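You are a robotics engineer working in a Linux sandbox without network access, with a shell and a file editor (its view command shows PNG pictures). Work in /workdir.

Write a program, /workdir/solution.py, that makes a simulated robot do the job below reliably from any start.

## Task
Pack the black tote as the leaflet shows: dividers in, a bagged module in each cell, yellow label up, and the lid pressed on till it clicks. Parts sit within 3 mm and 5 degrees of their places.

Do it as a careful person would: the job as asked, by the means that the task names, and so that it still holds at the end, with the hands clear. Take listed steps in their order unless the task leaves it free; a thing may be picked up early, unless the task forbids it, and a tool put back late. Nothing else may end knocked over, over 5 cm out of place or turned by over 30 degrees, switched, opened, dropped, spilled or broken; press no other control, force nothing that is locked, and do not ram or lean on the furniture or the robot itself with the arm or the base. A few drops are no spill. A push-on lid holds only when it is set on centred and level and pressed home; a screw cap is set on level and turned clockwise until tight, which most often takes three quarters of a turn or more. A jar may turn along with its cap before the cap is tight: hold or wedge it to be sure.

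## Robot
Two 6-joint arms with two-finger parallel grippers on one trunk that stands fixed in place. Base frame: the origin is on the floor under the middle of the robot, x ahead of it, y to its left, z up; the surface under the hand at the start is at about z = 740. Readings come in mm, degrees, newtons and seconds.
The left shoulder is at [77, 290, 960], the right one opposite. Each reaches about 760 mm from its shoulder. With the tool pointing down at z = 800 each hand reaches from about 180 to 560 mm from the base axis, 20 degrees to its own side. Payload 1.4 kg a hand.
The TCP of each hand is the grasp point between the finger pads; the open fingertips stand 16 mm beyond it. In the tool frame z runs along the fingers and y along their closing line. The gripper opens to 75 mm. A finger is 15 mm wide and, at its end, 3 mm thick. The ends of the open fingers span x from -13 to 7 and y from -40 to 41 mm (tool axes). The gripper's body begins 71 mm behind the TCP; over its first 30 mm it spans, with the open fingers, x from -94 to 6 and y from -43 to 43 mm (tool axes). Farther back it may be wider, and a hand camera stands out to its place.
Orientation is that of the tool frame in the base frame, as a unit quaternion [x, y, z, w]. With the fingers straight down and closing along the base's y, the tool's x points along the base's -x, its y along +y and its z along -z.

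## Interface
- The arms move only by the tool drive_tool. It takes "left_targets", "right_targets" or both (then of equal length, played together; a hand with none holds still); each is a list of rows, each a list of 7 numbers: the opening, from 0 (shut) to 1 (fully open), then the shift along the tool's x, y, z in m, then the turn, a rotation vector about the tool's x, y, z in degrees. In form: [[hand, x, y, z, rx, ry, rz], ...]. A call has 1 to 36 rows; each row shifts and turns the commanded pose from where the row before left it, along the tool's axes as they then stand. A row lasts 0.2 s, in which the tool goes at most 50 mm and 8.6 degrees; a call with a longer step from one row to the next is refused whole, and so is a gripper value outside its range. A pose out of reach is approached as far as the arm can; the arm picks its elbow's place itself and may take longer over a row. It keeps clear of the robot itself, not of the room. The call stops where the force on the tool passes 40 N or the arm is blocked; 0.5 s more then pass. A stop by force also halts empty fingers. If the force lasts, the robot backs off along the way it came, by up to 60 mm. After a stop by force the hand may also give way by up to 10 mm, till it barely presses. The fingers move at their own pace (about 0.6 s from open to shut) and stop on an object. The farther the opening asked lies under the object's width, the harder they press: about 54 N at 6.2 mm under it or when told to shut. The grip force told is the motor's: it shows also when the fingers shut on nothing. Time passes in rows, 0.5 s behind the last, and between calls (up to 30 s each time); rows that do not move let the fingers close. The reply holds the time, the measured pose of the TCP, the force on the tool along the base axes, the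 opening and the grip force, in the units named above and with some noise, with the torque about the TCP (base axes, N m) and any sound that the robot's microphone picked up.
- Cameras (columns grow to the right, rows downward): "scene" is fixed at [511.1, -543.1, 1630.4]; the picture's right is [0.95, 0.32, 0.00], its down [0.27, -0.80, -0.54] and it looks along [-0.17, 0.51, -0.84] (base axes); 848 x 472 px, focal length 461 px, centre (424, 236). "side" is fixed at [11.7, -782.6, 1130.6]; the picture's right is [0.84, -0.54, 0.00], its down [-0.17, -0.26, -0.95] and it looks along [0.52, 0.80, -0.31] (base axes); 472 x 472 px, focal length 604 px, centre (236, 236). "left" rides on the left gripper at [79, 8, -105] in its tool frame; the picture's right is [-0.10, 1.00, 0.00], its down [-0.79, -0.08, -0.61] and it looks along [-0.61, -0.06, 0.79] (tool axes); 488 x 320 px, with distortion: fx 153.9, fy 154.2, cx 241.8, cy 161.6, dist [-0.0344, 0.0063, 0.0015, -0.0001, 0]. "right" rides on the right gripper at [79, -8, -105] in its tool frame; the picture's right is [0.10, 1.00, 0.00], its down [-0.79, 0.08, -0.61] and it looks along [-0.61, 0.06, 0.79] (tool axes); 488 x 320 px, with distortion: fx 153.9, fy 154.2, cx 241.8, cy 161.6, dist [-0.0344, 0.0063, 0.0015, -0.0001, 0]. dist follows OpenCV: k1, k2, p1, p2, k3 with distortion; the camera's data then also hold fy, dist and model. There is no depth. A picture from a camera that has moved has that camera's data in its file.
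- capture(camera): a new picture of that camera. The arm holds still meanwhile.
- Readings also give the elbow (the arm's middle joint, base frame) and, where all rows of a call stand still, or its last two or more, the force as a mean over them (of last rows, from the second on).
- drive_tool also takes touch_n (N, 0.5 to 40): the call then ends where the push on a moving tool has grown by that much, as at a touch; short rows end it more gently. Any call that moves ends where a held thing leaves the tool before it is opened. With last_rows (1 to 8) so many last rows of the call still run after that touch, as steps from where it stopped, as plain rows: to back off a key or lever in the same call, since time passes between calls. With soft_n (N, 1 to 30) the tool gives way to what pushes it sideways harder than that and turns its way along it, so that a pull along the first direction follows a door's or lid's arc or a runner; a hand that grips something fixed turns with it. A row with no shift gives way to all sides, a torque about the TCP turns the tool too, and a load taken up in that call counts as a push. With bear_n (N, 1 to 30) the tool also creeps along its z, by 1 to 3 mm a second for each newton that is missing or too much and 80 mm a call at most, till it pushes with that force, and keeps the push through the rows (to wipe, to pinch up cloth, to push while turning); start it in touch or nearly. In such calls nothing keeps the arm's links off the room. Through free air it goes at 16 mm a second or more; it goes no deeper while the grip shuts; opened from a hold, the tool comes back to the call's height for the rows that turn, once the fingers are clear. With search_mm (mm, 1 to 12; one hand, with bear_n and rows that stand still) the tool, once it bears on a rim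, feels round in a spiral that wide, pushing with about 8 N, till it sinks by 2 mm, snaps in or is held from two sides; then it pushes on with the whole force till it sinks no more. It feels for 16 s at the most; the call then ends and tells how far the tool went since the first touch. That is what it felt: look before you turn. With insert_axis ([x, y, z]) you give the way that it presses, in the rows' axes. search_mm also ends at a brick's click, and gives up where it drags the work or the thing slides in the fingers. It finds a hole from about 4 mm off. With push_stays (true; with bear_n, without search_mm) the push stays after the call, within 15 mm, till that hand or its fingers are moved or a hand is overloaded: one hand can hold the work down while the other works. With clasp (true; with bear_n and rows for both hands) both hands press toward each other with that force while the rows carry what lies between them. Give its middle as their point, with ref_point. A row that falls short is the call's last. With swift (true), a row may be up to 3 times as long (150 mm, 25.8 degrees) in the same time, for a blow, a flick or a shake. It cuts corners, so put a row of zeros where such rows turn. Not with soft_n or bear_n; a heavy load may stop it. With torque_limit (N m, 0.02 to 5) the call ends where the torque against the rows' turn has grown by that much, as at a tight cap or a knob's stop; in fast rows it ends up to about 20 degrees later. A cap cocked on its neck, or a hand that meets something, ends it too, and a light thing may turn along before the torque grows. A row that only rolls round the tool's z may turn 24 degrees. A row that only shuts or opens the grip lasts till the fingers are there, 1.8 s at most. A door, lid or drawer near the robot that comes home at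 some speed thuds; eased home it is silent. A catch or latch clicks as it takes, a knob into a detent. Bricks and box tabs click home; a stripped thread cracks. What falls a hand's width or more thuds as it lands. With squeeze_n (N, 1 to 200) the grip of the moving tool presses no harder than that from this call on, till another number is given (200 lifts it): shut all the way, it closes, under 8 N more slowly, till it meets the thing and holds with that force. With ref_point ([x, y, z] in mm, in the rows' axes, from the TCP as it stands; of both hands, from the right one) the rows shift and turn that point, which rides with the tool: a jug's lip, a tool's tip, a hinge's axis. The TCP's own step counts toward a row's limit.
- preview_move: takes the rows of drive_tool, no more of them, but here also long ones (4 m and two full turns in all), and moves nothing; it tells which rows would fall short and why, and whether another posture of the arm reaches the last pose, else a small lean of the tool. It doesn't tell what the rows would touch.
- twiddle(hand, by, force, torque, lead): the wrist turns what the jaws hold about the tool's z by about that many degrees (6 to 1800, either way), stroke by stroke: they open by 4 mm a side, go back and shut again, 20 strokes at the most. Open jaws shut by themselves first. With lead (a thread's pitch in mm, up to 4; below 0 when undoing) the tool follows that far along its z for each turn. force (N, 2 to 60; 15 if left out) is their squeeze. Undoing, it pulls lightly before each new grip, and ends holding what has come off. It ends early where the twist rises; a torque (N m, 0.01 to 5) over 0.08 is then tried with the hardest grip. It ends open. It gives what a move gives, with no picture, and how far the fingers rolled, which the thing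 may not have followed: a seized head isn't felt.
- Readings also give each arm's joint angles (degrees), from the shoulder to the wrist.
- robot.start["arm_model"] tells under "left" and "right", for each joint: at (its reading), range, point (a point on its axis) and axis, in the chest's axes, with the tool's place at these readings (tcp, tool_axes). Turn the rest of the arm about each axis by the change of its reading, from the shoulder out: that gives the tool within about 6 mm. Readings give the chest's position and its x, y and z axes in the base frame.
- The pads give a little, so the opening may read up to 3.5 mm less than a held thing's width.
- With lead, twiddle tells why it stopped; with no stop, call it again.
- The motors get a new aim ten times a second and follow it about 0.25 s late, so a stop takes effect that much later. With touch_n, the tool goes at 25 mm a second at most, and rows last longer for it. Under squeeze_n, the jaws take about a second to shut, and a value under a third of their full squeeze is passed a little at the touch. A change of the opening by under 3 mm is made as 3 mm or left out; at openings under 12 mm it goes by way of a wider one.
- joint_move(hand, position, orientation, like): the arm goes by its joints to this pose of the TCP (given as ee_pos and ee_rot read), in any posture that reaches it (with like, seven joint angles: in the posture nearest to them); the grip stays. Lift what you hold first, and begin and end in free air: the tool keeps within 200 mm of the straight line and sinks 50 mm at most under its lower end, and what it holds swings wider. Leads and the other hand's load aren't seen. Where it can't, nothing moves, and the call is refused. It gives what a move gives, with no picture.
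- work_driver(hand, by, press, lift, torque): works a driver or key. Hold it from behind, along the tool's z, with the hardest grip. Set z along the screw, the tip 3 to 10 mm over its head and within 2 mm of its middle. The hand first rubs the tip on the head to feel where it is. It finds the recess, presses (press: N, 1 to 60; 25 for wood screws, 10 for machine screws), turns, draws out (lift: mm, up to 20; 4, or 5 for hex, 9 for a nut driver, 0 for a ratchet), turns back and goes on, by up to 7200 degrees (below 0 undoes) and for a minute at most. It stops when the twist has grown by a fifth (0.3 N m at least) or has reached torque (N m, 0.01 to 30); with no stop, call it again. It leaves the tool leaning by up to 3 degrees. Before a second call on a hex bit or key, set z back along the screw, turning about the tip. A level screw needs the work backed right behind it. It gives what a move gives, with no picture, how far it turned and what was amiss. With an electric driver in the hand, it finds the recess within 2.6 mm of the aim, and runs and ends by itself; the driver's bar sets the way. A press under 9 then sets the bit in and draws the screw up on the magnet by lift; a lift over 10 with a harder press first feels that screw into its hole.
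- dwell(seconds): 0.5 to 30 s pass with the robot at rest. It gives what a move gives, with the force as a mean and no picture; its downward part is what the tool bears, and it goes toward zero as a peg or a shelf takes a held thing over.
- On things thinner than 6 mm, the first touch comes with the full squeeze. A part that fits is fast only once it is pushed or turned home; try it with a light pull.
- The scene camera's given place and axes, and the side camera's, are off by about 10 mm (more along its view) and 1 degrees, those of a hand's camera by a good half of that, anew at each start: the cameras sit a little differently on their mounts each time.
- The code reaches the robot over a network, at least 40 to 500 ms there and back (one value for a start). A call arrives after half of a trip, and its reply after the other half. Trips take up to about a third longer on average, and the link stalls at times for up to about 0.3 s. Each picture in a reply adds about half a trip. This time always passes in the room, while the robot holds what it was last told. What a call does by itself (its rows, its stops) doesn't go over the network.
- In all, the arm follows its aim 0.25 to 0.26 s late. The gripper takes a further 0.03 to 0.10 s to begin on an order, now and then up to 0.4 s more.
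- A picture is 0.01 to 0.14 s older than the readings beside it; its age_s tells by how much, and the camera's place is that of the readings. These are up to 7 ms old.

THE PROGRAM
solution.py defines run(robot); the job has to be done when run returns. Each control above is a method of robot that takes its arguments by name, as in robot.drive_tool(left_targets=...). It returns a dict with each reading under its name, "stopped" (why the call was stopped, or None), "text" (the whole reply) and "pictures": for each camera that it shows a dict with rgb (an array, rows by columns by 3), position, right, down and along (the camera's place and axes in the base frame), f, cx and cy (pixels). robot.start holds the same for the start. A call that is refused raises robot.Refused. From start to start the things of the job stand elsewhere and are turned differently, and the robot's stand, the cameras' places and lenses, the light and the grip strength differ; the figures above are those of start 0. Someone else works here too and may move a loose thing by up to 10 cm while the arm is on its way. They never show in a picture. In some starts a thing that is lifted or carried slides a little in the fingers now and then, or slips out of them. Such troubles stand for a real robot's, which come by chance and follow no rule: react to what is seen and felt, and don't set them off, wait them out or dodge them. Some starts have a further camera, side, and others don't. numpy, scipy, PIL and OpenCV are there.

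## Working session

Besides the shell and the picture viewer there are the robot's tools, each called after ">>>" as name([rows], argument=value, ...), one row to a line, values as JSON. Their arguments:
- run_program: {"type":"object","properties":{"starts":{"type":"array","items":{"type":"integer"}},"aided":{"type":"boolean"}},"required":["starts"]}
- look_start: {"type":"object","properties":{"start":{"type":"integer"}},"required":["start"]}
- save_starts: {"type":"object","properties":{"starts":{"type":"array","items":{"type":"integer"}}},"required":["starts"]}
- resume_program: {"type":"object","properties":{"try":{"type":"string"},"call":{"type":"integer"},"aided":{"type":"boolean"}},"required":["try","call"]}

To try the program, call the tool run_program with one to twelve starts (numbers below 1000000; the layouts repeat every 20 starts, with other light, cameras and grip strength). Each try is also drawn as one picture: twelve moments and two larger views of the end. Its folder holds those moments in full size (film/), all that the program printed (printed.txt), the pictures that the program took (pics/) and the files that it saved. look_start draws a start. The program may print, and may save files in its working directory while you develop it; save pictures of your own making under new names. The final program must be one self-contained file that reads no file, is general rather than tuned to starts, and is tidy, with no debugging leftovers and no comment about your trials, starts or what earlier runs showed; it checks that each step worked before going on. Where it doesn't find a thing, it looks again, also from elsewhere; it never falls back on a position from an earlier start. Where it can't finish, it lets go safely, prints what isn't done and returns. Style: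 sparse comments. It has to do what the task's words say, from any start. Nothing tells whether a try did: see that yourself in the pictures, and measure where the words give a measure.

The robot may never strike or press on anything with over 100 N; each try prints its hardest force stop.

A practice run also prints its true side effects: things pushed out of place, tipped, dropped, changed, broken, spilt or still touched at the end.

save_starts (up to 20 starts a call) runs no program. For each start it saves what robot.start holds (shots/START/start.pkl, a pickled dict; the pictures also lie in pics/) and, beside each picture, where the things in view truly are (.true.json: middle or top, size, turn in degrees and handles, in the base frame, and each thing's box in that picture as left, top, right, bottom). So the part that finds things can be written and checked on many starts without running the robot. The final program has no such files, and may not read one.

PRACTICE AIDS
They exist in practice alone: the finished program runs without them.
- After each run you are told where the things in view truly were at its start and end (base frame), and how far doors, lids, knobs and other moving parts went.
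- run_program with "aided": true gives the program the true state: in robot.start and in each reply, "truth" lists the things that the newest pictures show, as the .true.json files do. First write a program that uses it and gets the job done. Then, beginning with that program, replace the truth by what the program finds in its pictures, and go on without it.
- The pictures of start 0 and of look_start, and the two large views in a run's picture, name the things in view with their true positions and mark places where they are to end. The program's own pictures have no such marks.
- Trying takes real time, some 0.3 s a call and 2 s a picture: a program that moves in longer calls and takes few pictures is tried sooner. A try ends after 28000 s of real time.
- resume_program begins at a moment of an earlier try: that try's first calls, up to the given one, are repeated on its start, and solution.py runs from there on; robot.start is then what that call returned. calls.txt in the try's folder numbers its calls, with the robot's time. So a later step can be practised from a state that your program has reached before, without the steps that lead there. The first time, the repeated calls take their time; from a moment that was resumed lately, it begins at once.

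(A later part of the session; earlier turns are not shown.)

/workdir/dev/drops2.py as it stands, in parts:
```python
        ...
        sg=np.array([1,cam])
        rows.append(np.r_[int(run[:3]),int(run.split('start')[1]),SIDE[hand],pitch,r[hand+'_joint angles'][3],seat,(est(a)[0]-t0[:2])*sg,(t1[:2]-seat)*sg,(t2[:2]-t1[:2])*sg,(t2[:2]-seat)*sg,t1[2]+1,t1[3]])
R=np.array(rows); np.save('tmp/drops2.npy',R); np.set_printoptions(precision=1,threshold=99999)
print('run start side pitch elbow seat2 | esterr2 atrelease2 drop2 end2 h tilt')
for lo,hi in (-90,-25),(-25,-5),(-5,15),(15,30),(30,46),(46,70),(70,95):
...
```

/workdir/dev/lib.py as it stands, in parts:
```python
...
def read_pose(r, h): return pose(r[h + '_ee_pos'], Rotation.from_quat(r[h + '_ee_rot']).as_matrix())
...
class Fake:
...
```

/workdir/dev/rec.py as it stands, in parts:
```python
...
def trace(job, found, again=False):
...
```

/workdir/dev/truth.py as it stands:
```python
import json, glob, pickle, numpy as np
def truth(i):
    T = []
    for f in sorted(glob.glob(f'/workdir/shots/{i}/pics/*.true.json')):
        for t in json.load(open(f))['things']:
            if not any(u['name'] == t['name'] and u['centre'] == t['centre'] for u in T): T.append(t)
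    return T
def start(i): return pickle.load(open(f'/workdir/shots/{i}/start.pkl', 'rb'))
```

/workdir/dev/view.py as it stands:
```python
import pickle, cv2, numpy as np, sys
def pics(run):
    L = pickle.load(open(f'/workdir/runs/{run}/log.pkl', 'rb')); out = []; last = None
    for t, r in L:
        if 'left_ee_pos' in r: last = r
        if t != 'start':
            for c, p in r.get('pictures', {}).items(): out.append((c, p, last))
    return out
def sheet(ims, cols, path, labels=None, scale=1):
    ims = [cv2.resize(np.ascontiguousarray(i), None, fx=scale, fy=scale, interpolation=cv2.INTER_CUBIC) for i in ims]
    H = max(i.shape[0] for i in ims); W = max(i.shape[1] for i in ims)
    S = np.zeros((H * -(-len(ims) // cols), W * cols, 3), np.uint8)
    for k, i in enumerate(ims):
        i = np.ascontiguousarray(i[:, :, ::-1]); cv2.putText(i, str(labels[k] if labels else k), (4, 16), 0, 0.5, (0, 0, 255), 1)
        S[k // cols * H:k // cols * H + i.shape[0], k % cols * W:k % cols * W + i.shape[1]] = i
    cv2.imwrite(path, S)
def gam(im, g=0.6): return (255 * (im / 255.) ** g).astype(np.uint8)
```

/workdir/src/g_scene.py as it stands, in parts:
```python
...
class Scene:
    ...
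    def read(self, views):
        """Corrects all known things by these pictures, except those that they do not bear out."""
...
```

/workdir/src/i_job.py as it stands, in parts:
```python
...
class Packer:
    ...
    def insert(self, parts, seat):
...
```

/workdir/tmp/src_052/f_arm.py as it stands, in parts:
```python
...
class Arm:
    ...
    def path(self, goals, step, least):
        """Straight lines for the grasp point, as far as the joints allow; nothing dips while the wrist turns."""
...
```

```bash
cd /workdir && cat > dev/around.py <<'EOF'
"""Readings round each release."""
import sys; sys.path.insert(0,'/workdir/dev')
from lib import *
np.set_printoptions(precision=1,suppress=True,linewidth=220)
run=sys.argv[1]; F=Fake(run); TR=pickle.load(open(f'/workdir/runs/{run}/trace.pkl','rb'))
for p in map(int,sys.argv[2:]):
    a,b=TR[p],TR[p+1]; hand=[x for x in a['things'] if x[2]][0][2]
    print('---',p,hand)
    for n in range(a['call']-7,b['call']-2):
        (name,kw),r=F.L[n]
        if name=='capture': print(n,'capture'); continue
        rows=np.array(kw.get(hand+'_targets',np.zeros((1,7))))
        T=read_pose(r,hand)
        print(n,name,len(rows),rows[0,0].round(2),T[:3,:3]@rows[:,1:4].sum(0)*1000,'t %.2f'%r['t'],np.array(r[hand+'_ee_pos']),np.array(r[hand+'_joint angles']),r[hand+'_finger_gap'],np.array(r[hand+'_force']))
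EOF
python3 dev/around.py 062_start489 59 109 135 161; python3 dev/around.py 062_start509 69 107
```

```text
--- 59 left
276 drive_tool 3 0.0 [ 0.  -0.1  0.9] t 405.20 [582.4  80.2 837.6] [ 10.7  68.8   0.   40.   63.4  60.7 103.5] 20.5 [ 2.6 -0.2 -0.3]
277 drive_tool 3 0.0 [0.4 0.1 0.5] t 406.40 [583.9  79.7 843.9] [ 10.8  68.6   0.   39.1  64.   60.8 103.2] 20.5 [-2.8  1.1  0.2]
278 drive_tool 3 0.0 [-0.6 -0.1 -2.8] t 407.60 [584.5  79.8 843.1] [ 10.8  68.8   0.   39.   63.8  60.8 103.2] 20.5 [0.8 0.4 0.3]
279 drive_tool 3 0.0 [-1.   0.3 -1.6] t 408.80 [581.9  80.7 835.1] [ 10.7  69.1   0.   40.2  63.2  60.7 103.2] 20.5 [ 2.2 -0.1 -1.2]
280 drive_tool 3 0.0 [1.1 0.2 4.1] t 409.90 [582.2  80.6 838.3] [ 10.7  68.6   0.   40.5  63.1  60.7 103.2] 20.5 [ 3.6 -1.3  0.4]
281 dwell 1 0.0 [0. 0. 0.] t 411.00 [582.1  80.6 838.2] [ 10.7  68.6   0.   40.5  63.1  60.7 103.2] 20.5 [ 3.2 -1.2 -0.3]
282 capture
283 capture
284 drive_tool 2 0.32 [0. 0. 0.] t 414.60 [583.2  80.3 842.2] [ 10.7  68.4   0.   39.9  63.6  60.7 103.2] 24.4 [-1.3  0.4  0.3]
285 drive_tool 2 0.32 [ 0.4 -0.3 22.7] t 415.60 [585.3  79.7 868.8] [ 10.7  67.4   0.   36.1  67.4  60.7 103.2] 24.4 [ 4.7 -1.  -1.2]
--- 109 right
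477 dwell 1 0.0 [0. 0. 0.] t 721.40 [492.3  73.9 840. ] [ 34.3  59.9   0.   50.8  45.2  55.8 -50.7] 20.5 [ 0.2 -0.7  1. ]
478 capture
479 capture
480 drive_tool 2 0.0 [ 0.   0.3 -6. ] t 726.50 [492.7  74.1 835.2] [ 34.3  60.1   0.   51.5  44.2  55.8 -50.7] 20.5 [-0.1 -0.3  0.1]
481 drive_tool 2 0.0 [-0.1 -0.  -5.4] t 727.40 [492.6  73.6 829.7] [ 34.2  60.5   0.   52.   43.3  55.8 -50.8] 20.5 [-0.1 -0.1  0. ]
482 dwell 1 0.0 [0. 0. 0.] t 728.50 [492.6  73.6 829.7] [ 34.2  60.5   0.   52.1  43.3  55.8 -50.8] 20.5 [-0.1  0.5  1. ]
483 capture
484 capture
485 drive_tool 2 0.32 [0. 0. 0.] t 732.60 [492.5  74.1 826.8] [ 34.3  60.5   0.   52.8  42.5  55.8 -50.8] 24.4 [-1.2 -0.1 -0.9]
486 drive_tool 3 0.32 [ 0.5  0.3 28.1] t 733.80 [491.8  74.2 846.7] [ 34.3  59.7   0.   49.7  46.5  55.7 -50.8] 24.4 [-0.7 -0.9 -1.8]
--- 135 right
584 capture
585 capture
586 drive_tool 3 0.0 [-0.4 -0.1  0.2] t 868.30 [552.4 -40.5 816.2] [ 18.2  63.2   0.   51.9  48.1  43.5 -66.4] 20.1 [1.3 1.4 0.3]
587 drive_tool 3 0.0 [0.  0.2 0.2] t 869.50 [552.5 -40.8 816.2] [ 18.1  63.2   0.   51.8  48.3  43.3 -67. ] 20.1 [-0.3  0.5  0.4]
588 drive_tool 3 0.0 [ 0.2 -0.2 -0.5] t 870.70 [553.3 -40.4 816.4] [ 18.1  63.5   0.   51.1  48.8  43.3 -67.1] 20.1 [-1.9  0.6 -0.1]
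589 dwell 1 0.0 [0. 0. 0.] t 871.70 [553.3 -40.4 816.4] [ 18.1  63.5   0.   51.1  48.8  43.3 -67.1] 20.1 [-1.1  0.  -0.1]
590 capture
591 capture
592 drive_tool 2 0.32 [0. 0. 0.] t 877.10 [552.1 -40.9 812.8] [ 18.1  63.3   0.   52.5  47.5  43.4 -66.7] 24.1 [-0.5  0.4 -0.3]
593 drive_tool 2 0.32 [-1.  -0.3 22.7] t 878.10 [550.6 -41.3 832.1] [ 18.1  61.9   0.   50.7  51.   43.3 -66.7] 24.1 [-1.4 -0.7 -2.6]
--- 161 right
683 capture
684 capture
685 drive_tool 2 0.0 [-0.3 -0.1 -5.9] t 1010.20 [482.5 -30.4 836.3] [ 28.   59.4   0.   48.2  76.5  90.2 114.2] 20.1 [-5.2 -1.9 -0.5]
686 drive_tool 2 0.0 [-0.2  0.2 -4.3] t 1011.40 [482.8 -29.3 834. ] [ 28.1  59.1   0.   49.3  75.2  90.2 114.2] 20.1 [5.3 2.7 0.7]
687 drive_tool 1 0.0 [-0.6  0.3 -2.1] t 1012.20 [483.1 -29.7 831.8] [ 28.1  59.1   0.   49.8  74.7  90.2 114.2] 20.1 [ 0.3 -0.6  0.7]
688 dwell 1 0.0 [0. 0. 0.] t 1013.20 [483.1 -29.7 831.9] [ 28.   59.1   0.   49.8  74.7  90.2 114.2] 20.1 [ 0.5 -0.1  0.8]
689 capture
690 capture
691 drive_tool 2 0.32 [0. 0. 0.] t 1017.90 [482.2 -30.6 828.7] [ 28.   59.    0.   50.8  74.1  90.2 114.2] 24.1 [0.6 0.3 0.2]
692 drive_tool 3 0.32 [ 0.4 -0.8 24.4] t 1019.00 [481.6 -31.8 847.7] [ 27.9  58.9   0.   46.5  78.9  90.2 114.2] 24.1 [-0.6 -0.4  0.3]
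--- 69 right
315 capture
316 capture
317 drive_tool 2 0.0 [ 1.6  0.5 -6.7] t 528.60 [553.1  51.  829.4] [ 23.1  76.5   0.   31.   58.6  54.3 115.3] 20.2 [-0.9  0.3 -0.1]
318 drive_tool 3 0.0 [0.4 0.6 0. ] t 529.90 [551.9  51.5 826.2] [ 23.2  75.4   0.   34.   56.3  54.3 115.3] 20.2 [-4.5 -1.6 -0.9]
319 drive_tool 3 0.0 [0.1 1.1 2.9] t 531.20 [553.2  52.7 829.6] [ 23.2  75.    0.   34.1  55.9  54.3 115.4] 20.2 [-0.9 -1.2  0.8]
320 dwell 1 0.0 [0. 0. 0.] t 532.40 [553.2  52.7 829.7] [ 23.2  75.    0.   34.1  55.9  54.3 115.4] 20.2 [-1.   0.2  0. ]
321 capture
322 capture
323 drive_tool 2 0.32 [0. 0. 0.] t 537.20 [553.6  52.5 830.1] [ 23.2  75.1   0.   34.   55.9  54.3 115.3] 24.4 [-1.7 -0.6 -0.9]
324 drive_tool 2 0.32 [ 0.3 -0.5 23.3] t 538.30 [555.2  53.4 850.5] [ 23.2  73.4   0.   33.1  57.4  54.3 115.4] 24.4 [2.  1.2 0. ]
--- 107 right
461 capture
462 drive_tool 2 0.0 [-0.1  0.2 -5.8] t 760.80 [589.3   2.  831.5] [ 17.5  71.5   0.   41.7  35.   28.8 -55.6] 20.2 [-5.7 -0.9  0.7]
463 drive_tool 2 0.0 [-0.7 -0.3 -5.8] t 762.00 [589.2   1.7 824.4] [ 17.5  72.    0.   42.2  34.2  28.8 -55.6] 20.2 [-6.8 -1.3  1.3]
464 drive_tool 3 0.0 [ 0.3 -0.3 -0.1] t 763.20 [589.3   1.5 824.2] [ 17.5  72.1   0.   42.1  34.2  28.8 -55.6] 20.2 [-1.  -0.6 -0.2]
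465 drive_tool 3 0.0 [-0.1 -0.5  0.1] t 764.60 [589.3   1.2 824.1] [ 17.5  72.2   0.   41.9  34.5  28.8 -55.6] 20.2 [-1.5  0.7  0.2]
466 dwell 1 0.0 [0. 0. 0.] t 765.70 [589.3   1.2 824.1] [ 17.5  72.2   0.   41.9  34.5  28.8 -55.6] 20.2 [-1.8  0.   0.1]
467 capture
468 capture
469 drive_tool 2 0.32 [0. 0. 0.] t 770.10 [590.7   0.9 826. ] [ 17.4  72.6   0.   40.7  35.3  28.8 -55.6] 24.2 [-1.6 -0.6 -0.4]
470 drive_tool 3 0.32 [ 2.4  0.1 29.1] t 771.60 [588.7   1.2 840.6] [ 17.5  72.9   0.   36.2  40.9  28.7 -55.6] 24.2 [-5.8 -1.  -0.6]
```

```bash
cd /workdir && python3 - <<'EOF'
s=open('dev/drops2.py').read()
s=s.replace("t1[2]+1,t1[3]])","t1[2]+1,t1[3],np.array(F.L[opens[0]][1][hand+'_ee_pos'])-r[hand+'_ee_pos'],r[hand+'_force'],r[hand+'_finger_gap'],np.array(F.L[opens[0]][1][hand+'_joint angles'])-r[hand+'_joint angles'],r[hand+'_wrist_torque'],cam])")
s=s.replace("drops2.npy","drops3.npy").split("print('run start")[0]
open('dev/drops3.py','w').write(s)
EOF
timeout 550 python3 dev/drops3.py $(ls -d runs/03[2-6]_* runs/051_* runs/06[0-2]_*); python3 -c "
import numpy as np
np.set_printoptions(precision=2,threshold=99999,suppress=True,linewidth=200)
R=np.load('tmp/drops3.npy'); R=R[R[:,16]<3]; print(R.shape)
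names='run start side pitch elbow sx sy ex ey rx ry dx dy endx endy h tilt mx my mz fx fy fz gap q0 q1 q2 q3 q4 q5 q6 tx ty tz cam'.split()
for i,n in enumerate(names): print(n, 'corr with kick %.2f'%np.corrcoef(R[:,i],R[:,11])[0,1], 'abs-abs %.2f'%np.corrcoef(np.abs(R[:,i]),np.abs(R[:,11]))[0,1], 'with end %.2f'%np.corrcoef(R[:,i],R[:,13])[0,1], 'std %.2f'%R[:,i].std())
" 2>/dev/null
```

```text
(207, 35)
run corr with kick 0.13 abs-abs 0.05 with end 0.14 std 13.43
start corr with kick 0.12 abs-abs 0.05 with end 0.14 std 197.40
side corr with kick 0.01 abs-abs nan with end 0.10 std 0.70
pitch corr with kick 0.00 abs-abs 0.06 with end 0.01 std 32.62
elbow corr with kick -0.13 abs-abs -0.12 with end -0.09 std 14.41
sx corr with kick 0.01 abs-abs 0.07 with end -0.01 std 31.63
sy corr with kick 0.05 abs-abs nan with end 0.18 std 44.31
ex corr with kick -0.02 abs-abs 0.08 with end -0.58 std 0.52
ey corr with kick -0.00 abs-abs 0.00 with end -0.05 std 0.61
rx corr with kick 0.00 abs-abs 0.03 with end 0.70 std 0.61
ry corr with kick -0.03 abs-abs -0.15 with end 0.03 std 0.77
dx corr with kick 1.00 abs-abs 1.00 with end 0.72 std 0.63
dy corr with kick 0.00 abs-abs 0.13 with end 0.03 std 0.52
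endx corr with kick 0.72 abs-abs 0.60 with end 1.00 std 0.88
endy corr with kick -0.03 abs-abs -0.05 with end 0.05 std 0.87
h corr with kick 0.06 abs-abs 0.13 with end 0.15 std 6.08
tilt corr with kick 0.13 abs-abs 0.26 with end 0.14 std 0.58
mx corr with kick 0.10 abs-abs 0.10 with end 0.02 std 0.58
my corr with kick 0.08 abs-abs 0.16 with end 0.01 std 0.44
mz corr with kick -0.10 abs-abs 0.05 with end -0.12 std 1.33
fx corr with kick -0.20 abs-abs 0.14 with end -0.15 std 1.27
fy corr with kick -0.03 abs-abs 0.02 with end 0.08 std 0.67
fz corr with kick 0.06 abs-abs -0.14 with end 0.16 std 0.58
gap corr with kick 0.13 abs-abs 0.24 with end 0.18 std 0.14
q0 corr with kick 0.12 abs-abs 0.02 with end 0.19 std 0.06
q1 corr with kick -0.11 abs-abs 0.16 with end -0.02 std 0.15
q2 corr with kick nan abs-abs nan with end nan std 0.00
q3 corr with kick 0.17 abs-abs 0.12 with end 0.13 std 0.39
q4 corr with kick -0.24 abs-abs 0.09 with end -0.17 std 0.40
q5 corr with kick 0.13 abs-abs 0.00 with end 0.12 std 0.09
q6 corr with kick -0.08 abs-abs 0.09 with end -0.10 std 0.12
tx corr with kick 0.08 abs-abs 0.05 with end 0.06 std 0.02
ty corr with kick 0.08 abs-abs 0.09 with end 0.09 std 0.02
tz corr with kick 0.03 abs-abs -0.08 with end 0.09 std 0.02
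cam corr with kick 0.08 abs-abs nan with end 0.14 std 0.96
```

```bash
cd /workdir && sed -n 175,196p runs/062_start489/log.txt | cut -c1-230; echo; sed -n 173,200p runs/062_start509/log.txt | cut -c1-230; grep -h "module" runs/03[7-9]_*/printed.txt runs/04*/printed.txt runs/052*/printed.txt 2>/dev/null | sort | uniq -c
```

```text
p61 plan module 12.96 (right,[-25.0 0.0 60.3],[-61.6 0.0 169.1])
p62 at part (72,72) [398.2 -288.4 745.0]
p63 at part (93,93) [398.3 -288.4 745.0]
p63 gripped 20.50 32.10 [1.3 -0.8 -0.2] [0.7 0.1 -0.8 0.0 0.1 -0.0]
p65 held (170,170) (186,188) in tote [36.6 -7.8 69.1 1.7 1.5 -0.4]
p65   cen [7.9 -7.6 2.3 -2.4 -1.5 0.4]
p65   cen [1.8 -0.6 0.0 0.2 -0.4 0.0]
p65   cen [0.3 1.8 0.1 0.7 -0.2 0.0]
p65   cen [-0.2 1.5 0.0 0.7 -0.1 0.1]
p67 held (136,146) (178,180) in tote [44.4 -16.4 82.4 -1.7 0.2 0.0]
p67   cen [0.1 0.9 0.0 0.5 -0.2 -0.0]
p67   low [1.3 -1.8 73.3 -1.8 -0.1 0.1] [-3.3 -1.2 -0.2] 1.80
p67   low [1.3 -0.3 67.8 -1.1 -0.1 0.1] [-0.5 -0.9 -0.7] 2.68
p67   low [1.0 -0.3 62.5 -1.0 -0.0 -0.0] [-0.3 0.3 0.4] 3.21
p67   low [1.6 0.2 54.5 -0.1 -0.1 0.2] [-5.9 -2.4 1.3] 0.74
p67   low [2.0 -0.8 54.4 -0.7 -0.2 0.2] [3.1 0.8 0.0] 6.36
p67   low [3.2 0.0 52.1 -0.1 -1.0 0.3] [-8.3 -2.7 1.8] 10.12
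p67   low [3.8 0.3 52.4 -0.2 -1.5 0.5] [2.2 0.2 1.2] 15.66
p67   low [3.6 -0.1 50.8 0.1 -1.5 0.5] [-4.7 -1.8 2.6] 19.62
p67 SETBACK the module does not go in
p67 plan module 25.01 (right,[-24.5 -0.0 59.2],[-61.2 -0.1 169.2]) (left,[32.0 -0.0 58.9],[118.1 -0.0 135.8])
p69 meet False (127,128) [-2.8 -123.0 79.9 0.6 -0.4 0.0]

p59 plan module 18.26 (right,[25.0 0.0 60.3],[0.0 40.0 0.0])
p60 at part (66,66) [399.8 -285.3 745.0]
p61 at part (74,74) [400.0 -285.5 745.0]
p61 gripped 20.20 32.00 [-0.5 0.0 1.3] [0.1 0.8 -0.9 -0.1 0.1 -0.2]
p63 held (148,152) (185,188) in tote [38.7 -5.6 66.9 -2.2 2.1 -179.9]
p63   cen [-5.7 9.8 4.4 2.4 1.4 -0.1]
p63   cen [0.0 -0.1 0.0 -0.7 -0.2 -0.1]
p65 held (127,129) (175,178) in tote [44.6 -15.6 82.5 0.5 -3.6 -179.8]
p65   cen [0.1 -0.1 0.0 -0.5 -0.3 -0.1]
p65   low [-1.5 0.6 75.3 1.9 0.1 0.2] [-6.9 -2.8 -0.3] 3.19
p65   low [-0.8 0.9 69.8 1.9 0.1 0.2] [-1.9 -0.6 0.1] 3.65
p65   low [0.1 -0.8 60.7 0.7 -0.4 0.1] [-7.4 -1.9 -1.1] 0.38
p65   low [-1.2 2.3 60.2 1.3 0.1 0.0] [-0.8 0.7 1.7] 6.10
p65   low [-0.8 0.2 48.8 0.4 0.0 0.2] [-7.9 -1.9 0.4] 1.19
p65   low [-1.0 1.0 43.6 0.4 0.0 0.0] [-6.8 -2.1 1.0] 2.59
p65   low [-1.6 1.4 43.9 0.6 0.1 0.0] [0.6 0.4 1.1] 6.65
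p65   low [0.9 -2.0 32.3 -0.9 -0.3 -0.2] [-8.1 -1.2 -0.4] -0.53
p67 held (118,120) (167,170) in tote [43.9 -13.8 42.5 0.2 -0.7 180.0]
p67   low [1.5 -1.4 26.3 -0.6 -0.3 -0.1] [-0.9 0.3 -0.1] 0.34
p67   cen [-1.5 1.4 0.2 0.6 0.3 0.1]
p67   cen [-1.6 1.6 3.2 0.4 0.2 0.1]
p67   cen [-0.2 -0.4 0.0 -0.2 -0.1 0.1]
p69 held (99,107) (170,180) in tote [44.2 -16.2 34.4 -0.2 0.4 179.9]
p69   cen [-0.3 -0.7 0.0 -0.3 -0.2 0.1]
p69 release 774.50 [0.3 0.7 27.4 0.3 0.2 -0.1] [-1.0 0.2 0.0] 3.67
p69 opened 24.40 [0.4 1.1 27.9 0.3 0.3 -0.1]
p71 PLACED module (74,81) [0.8 3.2 0.1 -0.2 0.0 0.8]
p71 SNAP 329 544.90
      1 Packed, but measured to be over 3 mm or 5 degrees off: 1 x module
      1 held {'name': 'bagged module', 'centre': [445.0, -26.0, 787.0], 'yaw': -90.0, 'tilt': 0, 'foot_top_z': [758.0, 817.0]}
      1 held {'name': 'bagged module', 'centre': [473.0, -26.0, 776.0], 'yaw': -91.0, 'tilt': 0, 'foot_top_z': [747.0, 805.0]}
      1 held {'name': 'bagged module', 'centre': [476.0, -25.0, 797.0], 'yaw': -90.0, 'tilt': 1, 'foot_top_z': [768.0, 826.0]}
      1 opened {'name': 'bagged module', 'centre': [445.0, -27.0, 776.0], 'yaw': -90.0, 'tilt': 0, 'foot_top_z': [747.0, 805.0]}
      1 opened {'name': 'bagged module', 'centre': [474.0, -26.0, 776.0], 'yaw': -90.0, 'tilt': 0, 'foot_top_z': [747.0, 805.0]}
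      1 opened {'name': 'bagged module', 'centre': [474.0, -27.0, 776.0], 'yaw': -90.0, 'tilt': 0, 'foot_top_z': [747.0, 805.0]}
      5 the module does not go in; trying again
      1 up {'name': 'bagged module', 'centre': [445.0, -27.0, 776.0], 'yaw': -90.0, 'tilt': 0, 'foot_top_z': [747.0, 805.0]}
      1 up {'name': 'bagged module', 'centre': [474.0, -26.0, 776.0], 'yaw': -90.0, 'tilt': 0, 'foot_top_z': [747.0, 805.0]}
      1 up {'name': 'bagged module', 'centre': [474.0, -27.0, 776.0], 'yaw': -90.0, 'tilt': 0, 'foot_top_z': [747.0, 805.0]}
```

```bash
cd /workdir && python3 -c "
import numpy as np
np.set_printoptions(precision=1,threshold=99999,suppress=True,linewidth=200)
R=np.load('tmp/drops3.npy')
print('run start side pitch elbow seat2 | esterr2 atrelease2 drop2 end2 h tilt')
print(R[(R[:,1]%20==17)&(R[:,5]>40)][:,:17])
print(R[(R[:,4]<40)&~((R[:,1]%20==17)&(R[:,5]>40))][:,:17])
for x in -46.5,-15.5,15.5,46.5:
    m=(R[:,5]==x)&(R[:,16]<3); print(x,m.sum(),R[m,13].mean().round(2),R[m,13].std().round(2),np.unique(R[m,13],return_counts=True))
"; python3 dev/measure.py ends_037/*.txt ends/*.txt | cut -c1-200; cat ends*/*.txt | grep -E "^(417|437)" | cut -c1-420
```

```text
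run start side pitch elbow seat2 | esterr2 atrelease2 drop2 end2 h tilt
[[ 32.   77.   -1.   56.1  32.6  46.5  44.5  -0.3   0.4  -3.5  -1.5   5.   -0.    1.5  -1.5  26.    7. ]
 [ 32.   77.   -1.   55.8  34.5  46.5 -44.5  -0.1  -0.3  -3.5   0.5   5.   -0.    1.5   0.5  18.    6. ]
 [ 32.   97.   -1.   56.3  32.8  46.5  44.5  -0.1  -0.8  -3.5   0.5   6.   -0.    2.5   0.5  30.    7. ]
 [ 32.   97.   -1.   55.7  33.2  46.5 -44.5  -0.6  -0.3  -2.5   0.5   2.   -0.   -0.5   0.5  16.    6. ]
 [ 60.  437.    1.   79.8  33.2  46.5  44.5  -0.9   1.8   0.5  -0.5   1.    1.    1.5   0.5  27.    2. ]
 [ 60.  437.   -1.   81.   46.4  46.5 -44.5   0.1  -1.2  -0.5   2.5   0.   -1.   -0.5   1.5  26.    1. ]
 [ 61.  457.    1.   81.8  37.3  46.5  44.5  -0.2   0.8   0.5   0.5   0.   -1.    0.5  -0.5  27.    1. ]
 [ 62.  497.    1.   80.3  35.5  46.5  44.5  -0.8  -0.9   0.5   1.5   3.    0.    3.5   1.5  26.    2. ]
 [ 62.  497.   -1.   56.5  34.8  46.5 -44.5  -0.   -0.1  -3.5   0.5   3.   -0.   -0.5   0.5  17.    5. ]
 [ 62.  517.    1.   80.7  33.4  46.5  44.5  -0.4  -0.8   0.5   1.5   0.    1.    0.5   2.5  27.    1. ]
 [ 62.  517.   -1.   56.1  35.2  46.5 -44.5   0.1  -0.1  -3.5   0.5   4.   -0.    0.5   0.5  16.    6. ]
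 [ 62.  537.    1.   80.3  41.9  46.5  44.5   1.8   0.4  -1.5  -0.5   0.    1.   -1.5   0.5  30.    1. ]
 [ 62.  537.   -1.   56.8  34.1  46.5 -44.5  -0.   -0.3  -3.5   0.5   3.    1.   -0.5   1.5  17.    6. ]
 [ 62.  557.    1.   79.7  30.9  46.5  44.5   0.2   1.6   0.5  -0.5   1.    1.    1.5   0.5  29.    2. ]
 [ 62.  557.   -1.   56.4  33.1  46.5 -44.5   1.1  -0.2  -4.5   0.5   3.   -0.   -1.5   0.5  17.    5. ]]
[[ 32.   69.    1.   44.2  36.3  46.5  44.5  -0.5  -0.1   0.5   0.5  -1.    0.   -0.5   0.5  30.    1. ]
 [ 32.   69.   -1.  -38.8  33.5  15.5  44.5   0.1  -0.2   0.5  -0.5   0.    0.    0.5  -0.5  27.    0. ]
 [ 32.   77.   -1.   56.9  38.   15.5  44.5   0.7   0.   -0.5   0.5  -1.   -0.   -1.5   0.5  20.    0. ]
 [ 32.   77.   -1.   56.9  39.6  15.5 -44.5   0.4   0.1  -0.5   0.5   0.   -0.   -0.5   0.5  16.    1. ]
 [ 32.   97.   -1.   57.4  37.8  15.5  44.5  -0.7  -0.5   0.5   0.5   0.   -0.    0.5   0.5  25.    0. ]
 [ 32.   97.   -1.  -39.1  34.   15.5 -44.5  -0.5   0.5   0.5  -0.5   0.    0.    0.5  -0.5  30.    0. ]
 [ 60.  437.   -1.   56.   36.1  15.5  44.5  -0.9  -1.9   1.5   1.5   0.    1.    1.5   2.5  23.    3. ]
 [ 61.  449.   -1.  -38.3  33.3  15.5  44.5  -0.1   0.1   0.5  -0.5   1.   -1.    1.5  -1.5  27.    1. ]
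 [ 62.  469.   -1.  -38.6  34.2  15.5  44.5   0.2   0.4  -0.5  -0.5   0.    0.   -0.5  -0.5  24.    0. ]
 [ 62.  509.   -1.  -38.3  34.1  15.5  44.5  -0.9   0.1   1.5  -0.5   2.   -1.    3.5  -1.5  27.    1. ]]
-46.5 45 -0.01 0.81 (array([-1.5, -0.5,  0.5,  1.5,  3.5]), array([ 2, 23, 18,  1,  1]))
-15.5 57 -0.29 0.79 (array([-1.5, -0.5,  0.5,  1.5]), array([10, 28, 16,  3]))
15.5 68 -0.04 0.88 (array([-1.5, -0.5,  0.5,  1.5,  3.5]), array([ 7, 31, 24,  5,  1]))
46.5 37 -0.15 1.05 (array([-2.5, -1.5, -0.5,  0.5,  1.5,  3.5]), array([ 1,  5, 16, 12,  2,  1]))
400 13/13 places; worst 2.6 mm bagged module [-1.2  2.2  0. ] at (-46.5, 44.5, 776); next 2.4; worst turn 1 deg
402 13/13 places; worst 1.4 mm bagged module [ 0.4 -1.3  0. ] at (15.5, 44.5, 776); next 1.4; worst turn 1 deg
406 13/13 places; worst 1.5 mm bagged module [-0.7 -1.3  0. ] at (-15.5, 44.5, 776); next 1.4; worst turn 0 deg
408 13/13 places; worst 2.2 mm bagged module [-0.3 -2.2  0. ] at (15.5, 44.5, 776); next 1.6; worst turn 1 deg
414 13/13 places; worst 1.5 mm bagged module [-0.4 -1.4  0. ] at (46.5, -44.5, 776); next 1.5; worst turn 0 deg
417 13/13 places; worst 2.7 mm bagged module [2.7 0.3 0. ] at (46.5, -44.5, 776); next 1.7; worst turn 4 deg
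401 13/13 places; worst 1.7 mm bagged module [-1.6 -0.6  0. ] at (15.5, 44.5, 776); next 1.7; worst turn 0 deg
409 13/13 places; worst 2.5 mm bagged module [ 2.4 -0.6  0. ] at (15.5, 44.5, 776); next 2.1; worst turn 2 deg
411 13/13 places; worst 1.6 mm bagged module [0.5 1.5 0. ] at (-46.5, 44.5, 776); next 1.6; worst turn 1 deg
412 13/13 places; worst 2.2 mm bagged module [-1.6 -1.5  0. ] at (-46.5, -44.5, 776); next 1.6; worst turn 0 deg
415 13/13 places; worst 1.5 mm bagged module [1.4 0.5 0. ] at (15.5, 44.5, 776); next 0.9; worst turn 1 deg
419 13/13 places; worst 1.7 mm bagged module [-1.  -1.4  0. ] at (46.5, -44.5, 776); next 1.4; worst turn 0 deg
403 13/13 places; worst 3.5 mm bagged module [-3.5  0.5  0. ] at (46.5, 44.5, 776); next 2.5; worst turn 1 deg
404 13/13 places; worst 2.0 mm bagged module [1.5 1.2 0. ] at (-46.5, -44.5, 776); next 1.5; worst turn 1 deg
405 13/13 places; worst 1.5 mm bagged module [0.7 1.3 0. ] at (-46.5, 44.5, 776); next 1.4; worst turn 0 deg
407 13/13 places; worst 2.0 mm bagged module [1.3 1.5 0. ] at (-46.5, 44.5, 776); next 0.8; worst turn 1 deg
410 13/13 places; worst 2.6 mm bagged module [-2.5  0.6  0. ] at (-46.5, 44.5, 776); next 2.1; worst turn 1 deg
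413 13/13 places; worst 1.4 mm bagged module [-0.2  1.3  0. ] at (-15.5, 44.5, 776); next 1.3; worst turn 0 deg
416 13/13 places; worst 1.5 mm bagged module [ 0.4 -1.4  0. ] at (46.5, -44.5, 776); next 0.9; worst turn 1 deg
418 13/13 places; worst 2.1 mm bagged module [-2.1  0.3  0. ] at (15.5, 44.5, 776); next 1.7; worst turn 1 deg
423 13/13 places; worst 1.4 mm bagged module [ 0.  -1.4  0. ] at (-46.5, -44.5, 776); next 1.2; worst turn 1 deg
426 13/13 places; worst 0.8 mm long divider [0.8 0.  0. ] at (0, 0, 773); next 0.8; worst turn 1 deg
428 13/13 places; worst 2.8 mm bagged module [-2.3 -1.5  0. ] at (15.5, 44.5, 776); next 2.0; worst turn 1 deg
429 13/13 places; worst 2.7 mm bagged module [-0.7  2.7  0. ] at (-46.5, 44.5, 776); next 2.4; worst turn 1 deg
434 13/13 places; worst 1.7 mm bagged module [-0.5 -1.6  0. ] at (15.5, -44.5, 776); next 0.9; worst turn 0 deg
437 13/13 places; worst 3.6 mm bagged module [3.6 0.3 0. ] at (46.5, 44.5, 776); next 1.6; worst turn 1 deg
437 short divider middle [580.0, -70.0, 773], turned 0.0 degrees; long divider middle [580.0, -70.0, 773], turned -90.0 degrees; long divider middle [611.0, -69.0, 773], turned -90.0 degrees; long divider middle [548.0, -69.0, 773], turned -90.0 degrees; bagged module middle [630.0, -25.0, 776], turned 90.0 degrees; bagged module middle [534.0, -25.0, 776], turned -90.0 degrees; bagged module middle [564.0, -24.0, 77
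417 short divider middle [580.0, -70.0, 773.0], turned 1.0 degrees; long divider middle [580.0, -69.0, 773.0], turned -90.0 degrees; long divider middle [610.0, -69.0, 773.0], turned 90.0 degrees; long divider middle [548.0, -70.0, 773.0], turned -90.0 degrees; bagged module middle [626.0, -27.0, 776.0], turned 86.0 degrees; bagged module middle [532.0, -25.0, 776.0], turned -90.0 degrees; bagged module middle [563.0
```

```bash
cd /workdir && grep -E "plan|SETBACK" runs/062_start477/log.txt | sed -n 5,22p | cut -c1-220; for s in 497 517 537 557; do echo == $s; grep -E "plan module|SETBACK" runs/062_start$s/log.txt | cut -c1-200 | head -24; done; cat dev/routes.py
```

```text
p35 plan long divider 13.39 (left,[-45.0 0.0 48.2],[0.0 -58.0 0.0])
p45 plan long divider 22.74 (left,[-28.0 0.0 49.4],[0.0 -50.0 0.0])
p55 plan module 45.52 (right,[-13.0 0.0 63.3],[0.0 -28.0 0.0]) (left,[32.0 -0.0 58.9],[118.1 -0.0 135.8])
p57 plan module 42.16 (right,[-12.2 0.0 63.1],[0.0 -28.1 0.0]) (left,[0.0 0.0 -4.0],[0.0 180.0 0.0]) (right,[-32.0 0.0 58.9],[0.0 -82.0 0.0])
p63 plan module 64.51 (left,[2.6 0.0 -4.2],[-0.0 -179.5 -0.0]) (right,[44.3 0.0 29.0],[0.0 70.0 0.0]) (left,[-32.0 0.0 58.9],[0.0 -82.0 0.0])
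p69 plan module 42.16 (right,[43.8 0.0 29.2],[0.0 69.7 0.0]) (left,[0.0 0.0 -4.0],[0.0 180.0 0.0]) (right,[-32.0 0.0 58.9],[0.0 -82.0 0.0])
p75 plan module 67.63 (left,[-1.0 0.0 -2.3],[0.0 179.9 0.0]) (right,[44.3 0.0 29.0],[0.0 70.0 0.0]) (left,[-32.0 0.0 58.9],[0.0 -82.0 0.0])
p81 SETBACK the module does not get into a hand that can place it
p81 plan module 42.16 (right,[44.9 0.0 26.2],[0.0 69.6 0.0]) (left,[0.0 0.0 -4.0],[0.0 180.0 0.0]) (right,[-32.0 0.0 58.9],[0.0 -82.0 0.0])
p87 plan module 68.33 (left,[1.1 0.0 -3.7],[-0.0 -180.0 -0.0]) (right,[44.3 0.0 29.0],[0.0 70.0 0.0]) (left,[-32.0 0.0 58.9],[0.0 -82.0 0.0])
p93 plan module 42.16 (right,[43.9 0.0 28.4],[0.0 70.0 0.0]) (left,[0.0 0.0 -4.0],[0.0 180.0 0.0]) (right,[-32.0 0.0 58.9],[0.0 -82.0 0.0])
p99 plan module 66.00 (left,[-1.4 0.0 -3.8],[0.0 180.0 0.0]) (right,[44.3 0.0 29.0],[0.0 70.0 0.0]) (left,[-32.0 0.0 58.9],[0.0 -82.0 0.0])
p105 plan module 42.16 (right,[44.0 0.0 29.6],[0.0 70.2 0.0]) (left,[0.0 0.0 -4.0],[0.0 180.0 0.0]) (right,[-32.0 0.0 58.9],[0.0 -82.0 0.0])
p111 SETBACK the module does not get into a hand that can place it
p111 plan module 66.97 (left,[-0.7 0.0 -2.6],[-0.0 -180.0 -0.0]) (right,[44.3 0.0 29.0],[0.0 70.0 0.0]) (left,[-32.0 0.0 58.9],[0.0 -82.0 0.0])
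p117 plan module 42.16 (right,[44.8 0.0 27.4],[0.0 69.9 0.0]) (left,[0.0 0.0 -4.0],[0.0 180.0 0.0]) (right,[-32.0 0.0 58.9],[0.0 -82.0 0.0])
p123 plan module 68.36 (left,[-0.0 0.0 -3.4],[-0.0 -179.8 -0.0]) (right,[44.3 0.0 29.0],[0.0 70.0 0.0]) (left,[-32.0 0.0 58.9],[0.0 -82.0 0.0])
p129 plan module 42.16 (right,[45.1 0.0 26.3],[0.0 69.7 0.0]) (left,[0.0 0.0 -4.0],[0.0 180.0 0.0]) (right,[-32.0 0.0 58.9],[0.0 -82.0 0.0])
== 497
p49 plan module 31.46 (right,[13.0 -0.0 63.3],[43.5 -0.0 174.7]) (left,[-32.0 0.0 58.9],[0.0 -82.0 0.0])
p51 plan module 32.41 (right,[12.4 -0.0 65.5],[43.8 -0.0 174.6]) (left,[-32.0 0.0 58.9],[0.0 -82.0 0.0])
p57 plan module 11.27 (left,[-31.6 0.0 59.3],[0.0 -82.2 0.0])
p67 plan module 25.82 (right,[25.0 -0.0 62.9],[54.1 -0.0 171.7]) (left,[-25.0 0.0 56.9],[0.0 -74.0 0.0])
p69 plan module 23.11 (right,[25.0 -0.0 63.1],[54.6 -0.0 171.5]) (left,[-25.0 0.0 56.9],[0.0 -74.0 0.0])
p75 plan module 0.00 (left,[-24.9 0.0 57.2],[0.0 -74.1 0.0])
p89 plan module 3.51 (right,[0.0 0.0 61.5],[-46.6 0.0 173.9])
p105 plan module 3.63 (right,[0.0 0.0 62.9],[54.1 -0.0 171.7])
p119 plan module 59.43 (right,[0.0 0.0 60.2],[87.3 -0.0 157.4])
p131 plan module 15.51 (right,[-25.0 0.0 58.6],[98.0 -0.0 151.0])
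p147 plan module 3.80 (right,[0.0 0.0 62.1],[0.0 20.0 0.0])
p159 plan module 11.56 (right,[0.0 0.0 60.2],[87.3 -0.0 157.4])
== 517
p51 plan module 43.09 (right,[13.0 -0.0 63.3],[43.5 -0.0 174.7]) (left,[-32.0 0.0 58.9],[0.0 -82.0 0.0])
p53 plan module 41.35 (right,[12.5 -0.0 68.2],[43.8 -0.0 174.6]) (left,[-32.0 0.0 58.9],[0.0 -82.0 0.0])
p59 plan module 18.27 (left,[-32.8 0.0 59.4],[0.0 -82.0 0.0])
p69 plan module 26.28 (right,[25.0 -0.0 62.9],[54.1 -0.0 171.7]) (left,[-25.0 0.0 56.9],[0.0 -74.0 0.0])
p71 plan module 23.11 (right,[24.7 -0.0 60.9],[54.7 -0.0 171.5]) (left,[-25.0 0.0 56.9],[0.0 -74.0 0.0])
p77 plan module 0.00 (left,[-24.3 0.0 58.5],[0.0 -74.4 0.0])
p91 plan module 3.77 (right,[-13.0 0.0 61.5],[-46.6 0.0 173.9])
p103 plan module 3.64 (right,[0.0 0.0 62.9],[54.1 -0.0 171.7])
p119 plan module 58.93 (right,[-13.0 0.0 60.2],[87.3 -0.0 157.4])
p133 plan module 17.99 (right,[-25.0 0.0 58.6],[98.0 -0.0 151.0])
p145 plan module 3.80 (right,[0.0 0.0 62.1],[0.0 20.0 0.0])
p161 plan module 12.06 (right,[0.0 0.0 60.2],[87.3 -0.0 157.4])
== 537
p57 plan module 42.61 (right,[-13.0 0.0 63.3],[0.0 -28.0 0.0]) (left,[32.0 -0.0 58.9],[118.1 -0.0 135.8])
p59 plan module 39.17 (right,[-12.9 0.0 62.9],[0.0 -28.3 0.0]) (left,[32.0 -0.0 58.9],[118.1 -0.0 135.8])
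p65 plan module 15.45 (left,[32.0 -0.0 58.5],[118.2 -0.0 135.7])
p81 plan module 25.82 (right,[-25.0 0.0 62.9],[0.0 -35.0 0.0]) (left,[25.0 -0.0 56.9],[108.3 -0.0 143.8])
p83 plan module 23.11 (right,[-25.0 0.0 62.0],[0.0 -35.1 0.0]) (left,[25.0 -0.0 56.9],[108.3 -0.0 143.8])
p89 plan module 0.00 (left,[24.0 -0.0 55.7],[108.4 -0.0 143.7])
p101 plan module 4.23 (right,[25.0 0.0 61.5],[0.0 30.0 0.0])
p113 plan module 3.63 (right,[0.0 0.0 62.9],[0.0 -35.0 0.0])
p125 plan module 58.84 (right,[25.0 0.0 60.2],[0.0 -58.0 0.0])
p137 plan module 14.56 (right,[25.0 0.0 58.6],[0.0 -66.0 0.0])
p151 plan module 3.81 (right,[0.0 0.0 62.1],[-31.3 0.0 177.3])
p163 plan module 12.32 (right,[0.0 0.0 60.2],[0.0 -58.0 0.0])
== 557
p53 plan module 36.67 (right,[13.0 -0.0 63.3],[43.5 -0.0 174.7]) (left,[-32.0 0.0 58.9],[0.0 -82.0 0.0])
p55 plan module 34.23 (right,[12.9 -0.0 63.9],[43.6 -0.0 174.6]) (left,[-32.0 0.0 58.9],[0.0 -82.0 0.0])
p61 plan module 12.63 (left,[-31.1 0.0 59.6],[0.0 -82.1 0.0])
p75 plan module 25.92 (right,[25.0 -0.0 62.9],[54.1 -0.0 171.7]) (left,[-25.0 0.0 56.9],[0.0 -74.0 0.0])
p77 plan module 23.11 (right,[24.8 -0.0 62.1],[54.2 -0.0 171.6]) (left,[-25.0 0.0 56.9],[0.0 -74.0 0.0])
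p83 plan module 0.00 (left,[-24.5 0.0 57.7],[0.0 -74.2 0.0])
p101 plan module 3.50 (right,[0.0 0.0 61.5],[-46.6 0.0 173.9])
p115 plan module 3.64 (right,[0.0 0.0 62.9],[54.1 -0.0 171.7])
p117 SETBACK the module slipped out
p121 plan module 1.39 (right,[0.0 0.0 62.9],[0.0 -35.0 0.0])
p135 plan module 59.06 (right,[0.0 0.0 60.2],[87.3 -0.0 157.4])
p149 plan module 16.39 (right,[-25.0 0.0 58.6],[98.0 -0.0 151.0])
p161 plan module 3.80 (right,[0.0 0.0 62.1],[0.0 20.0 0.0])
p173 plan module 11.82 (right,[0.0 0.0 60.2],[87.3 -0.0 157.4])
import os; os.environ['OMP_NUM_THREADS'] = os.environ['OPENBLAS_NUM_THREADS'] = '1'
import sys,time; sys.path.insert(0,'/workdir/dev')
from needs import *
def name(a,g):
    z=g.pose[:3,2]; p=np.degrees(np.arctan2(z[0]*np.sign(-g.pose[0,0]*z[2]+1e-9),-z[2]))
    return '%s%+.0f/%.0f'%(a.hand[0],g.pose[0,3],p)
for s in map(int,sys.argv[1:]):
    job=scene(s); sc=job.scene; out=[]; t0=time.time()
    for parts,seat in job.steps():
        parts=[p for p in parts if p.parent is not sc.tote]
        if parts[0] not in sc.modules: sc.lodge(parts[0],sc.tote,seat,parts[0].play); continue
        r=Planner(sc,parts,seat,None,[],21,2).route()
        if r is None: out.append('NONE'); part=parts[0]; k=0
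        else:
            c,part,holds,k=r; a,g=holds[-1]; T,lean=leaned(a,raised(sc.tote.T@seat@FLIPS[k],770),g.pose)
            pl=leaned(holds[0][0],part.T,holds[0][1].pose,29)[1]
            out.append('%.0f:'%c+'>'.join(name(*h) for h in holds)+'(e%.0f%s%s)'%(a.joints_for(T)[2],' L%.1f'%lean if lean else '',' P%.1f'%pl if pl else ''))
        sc.lodge(part,sc.tote,seat@FLIPS[k],part.play)
    print(s,'%.0fs'%(time.time()-t0),*out,flush=True)
```

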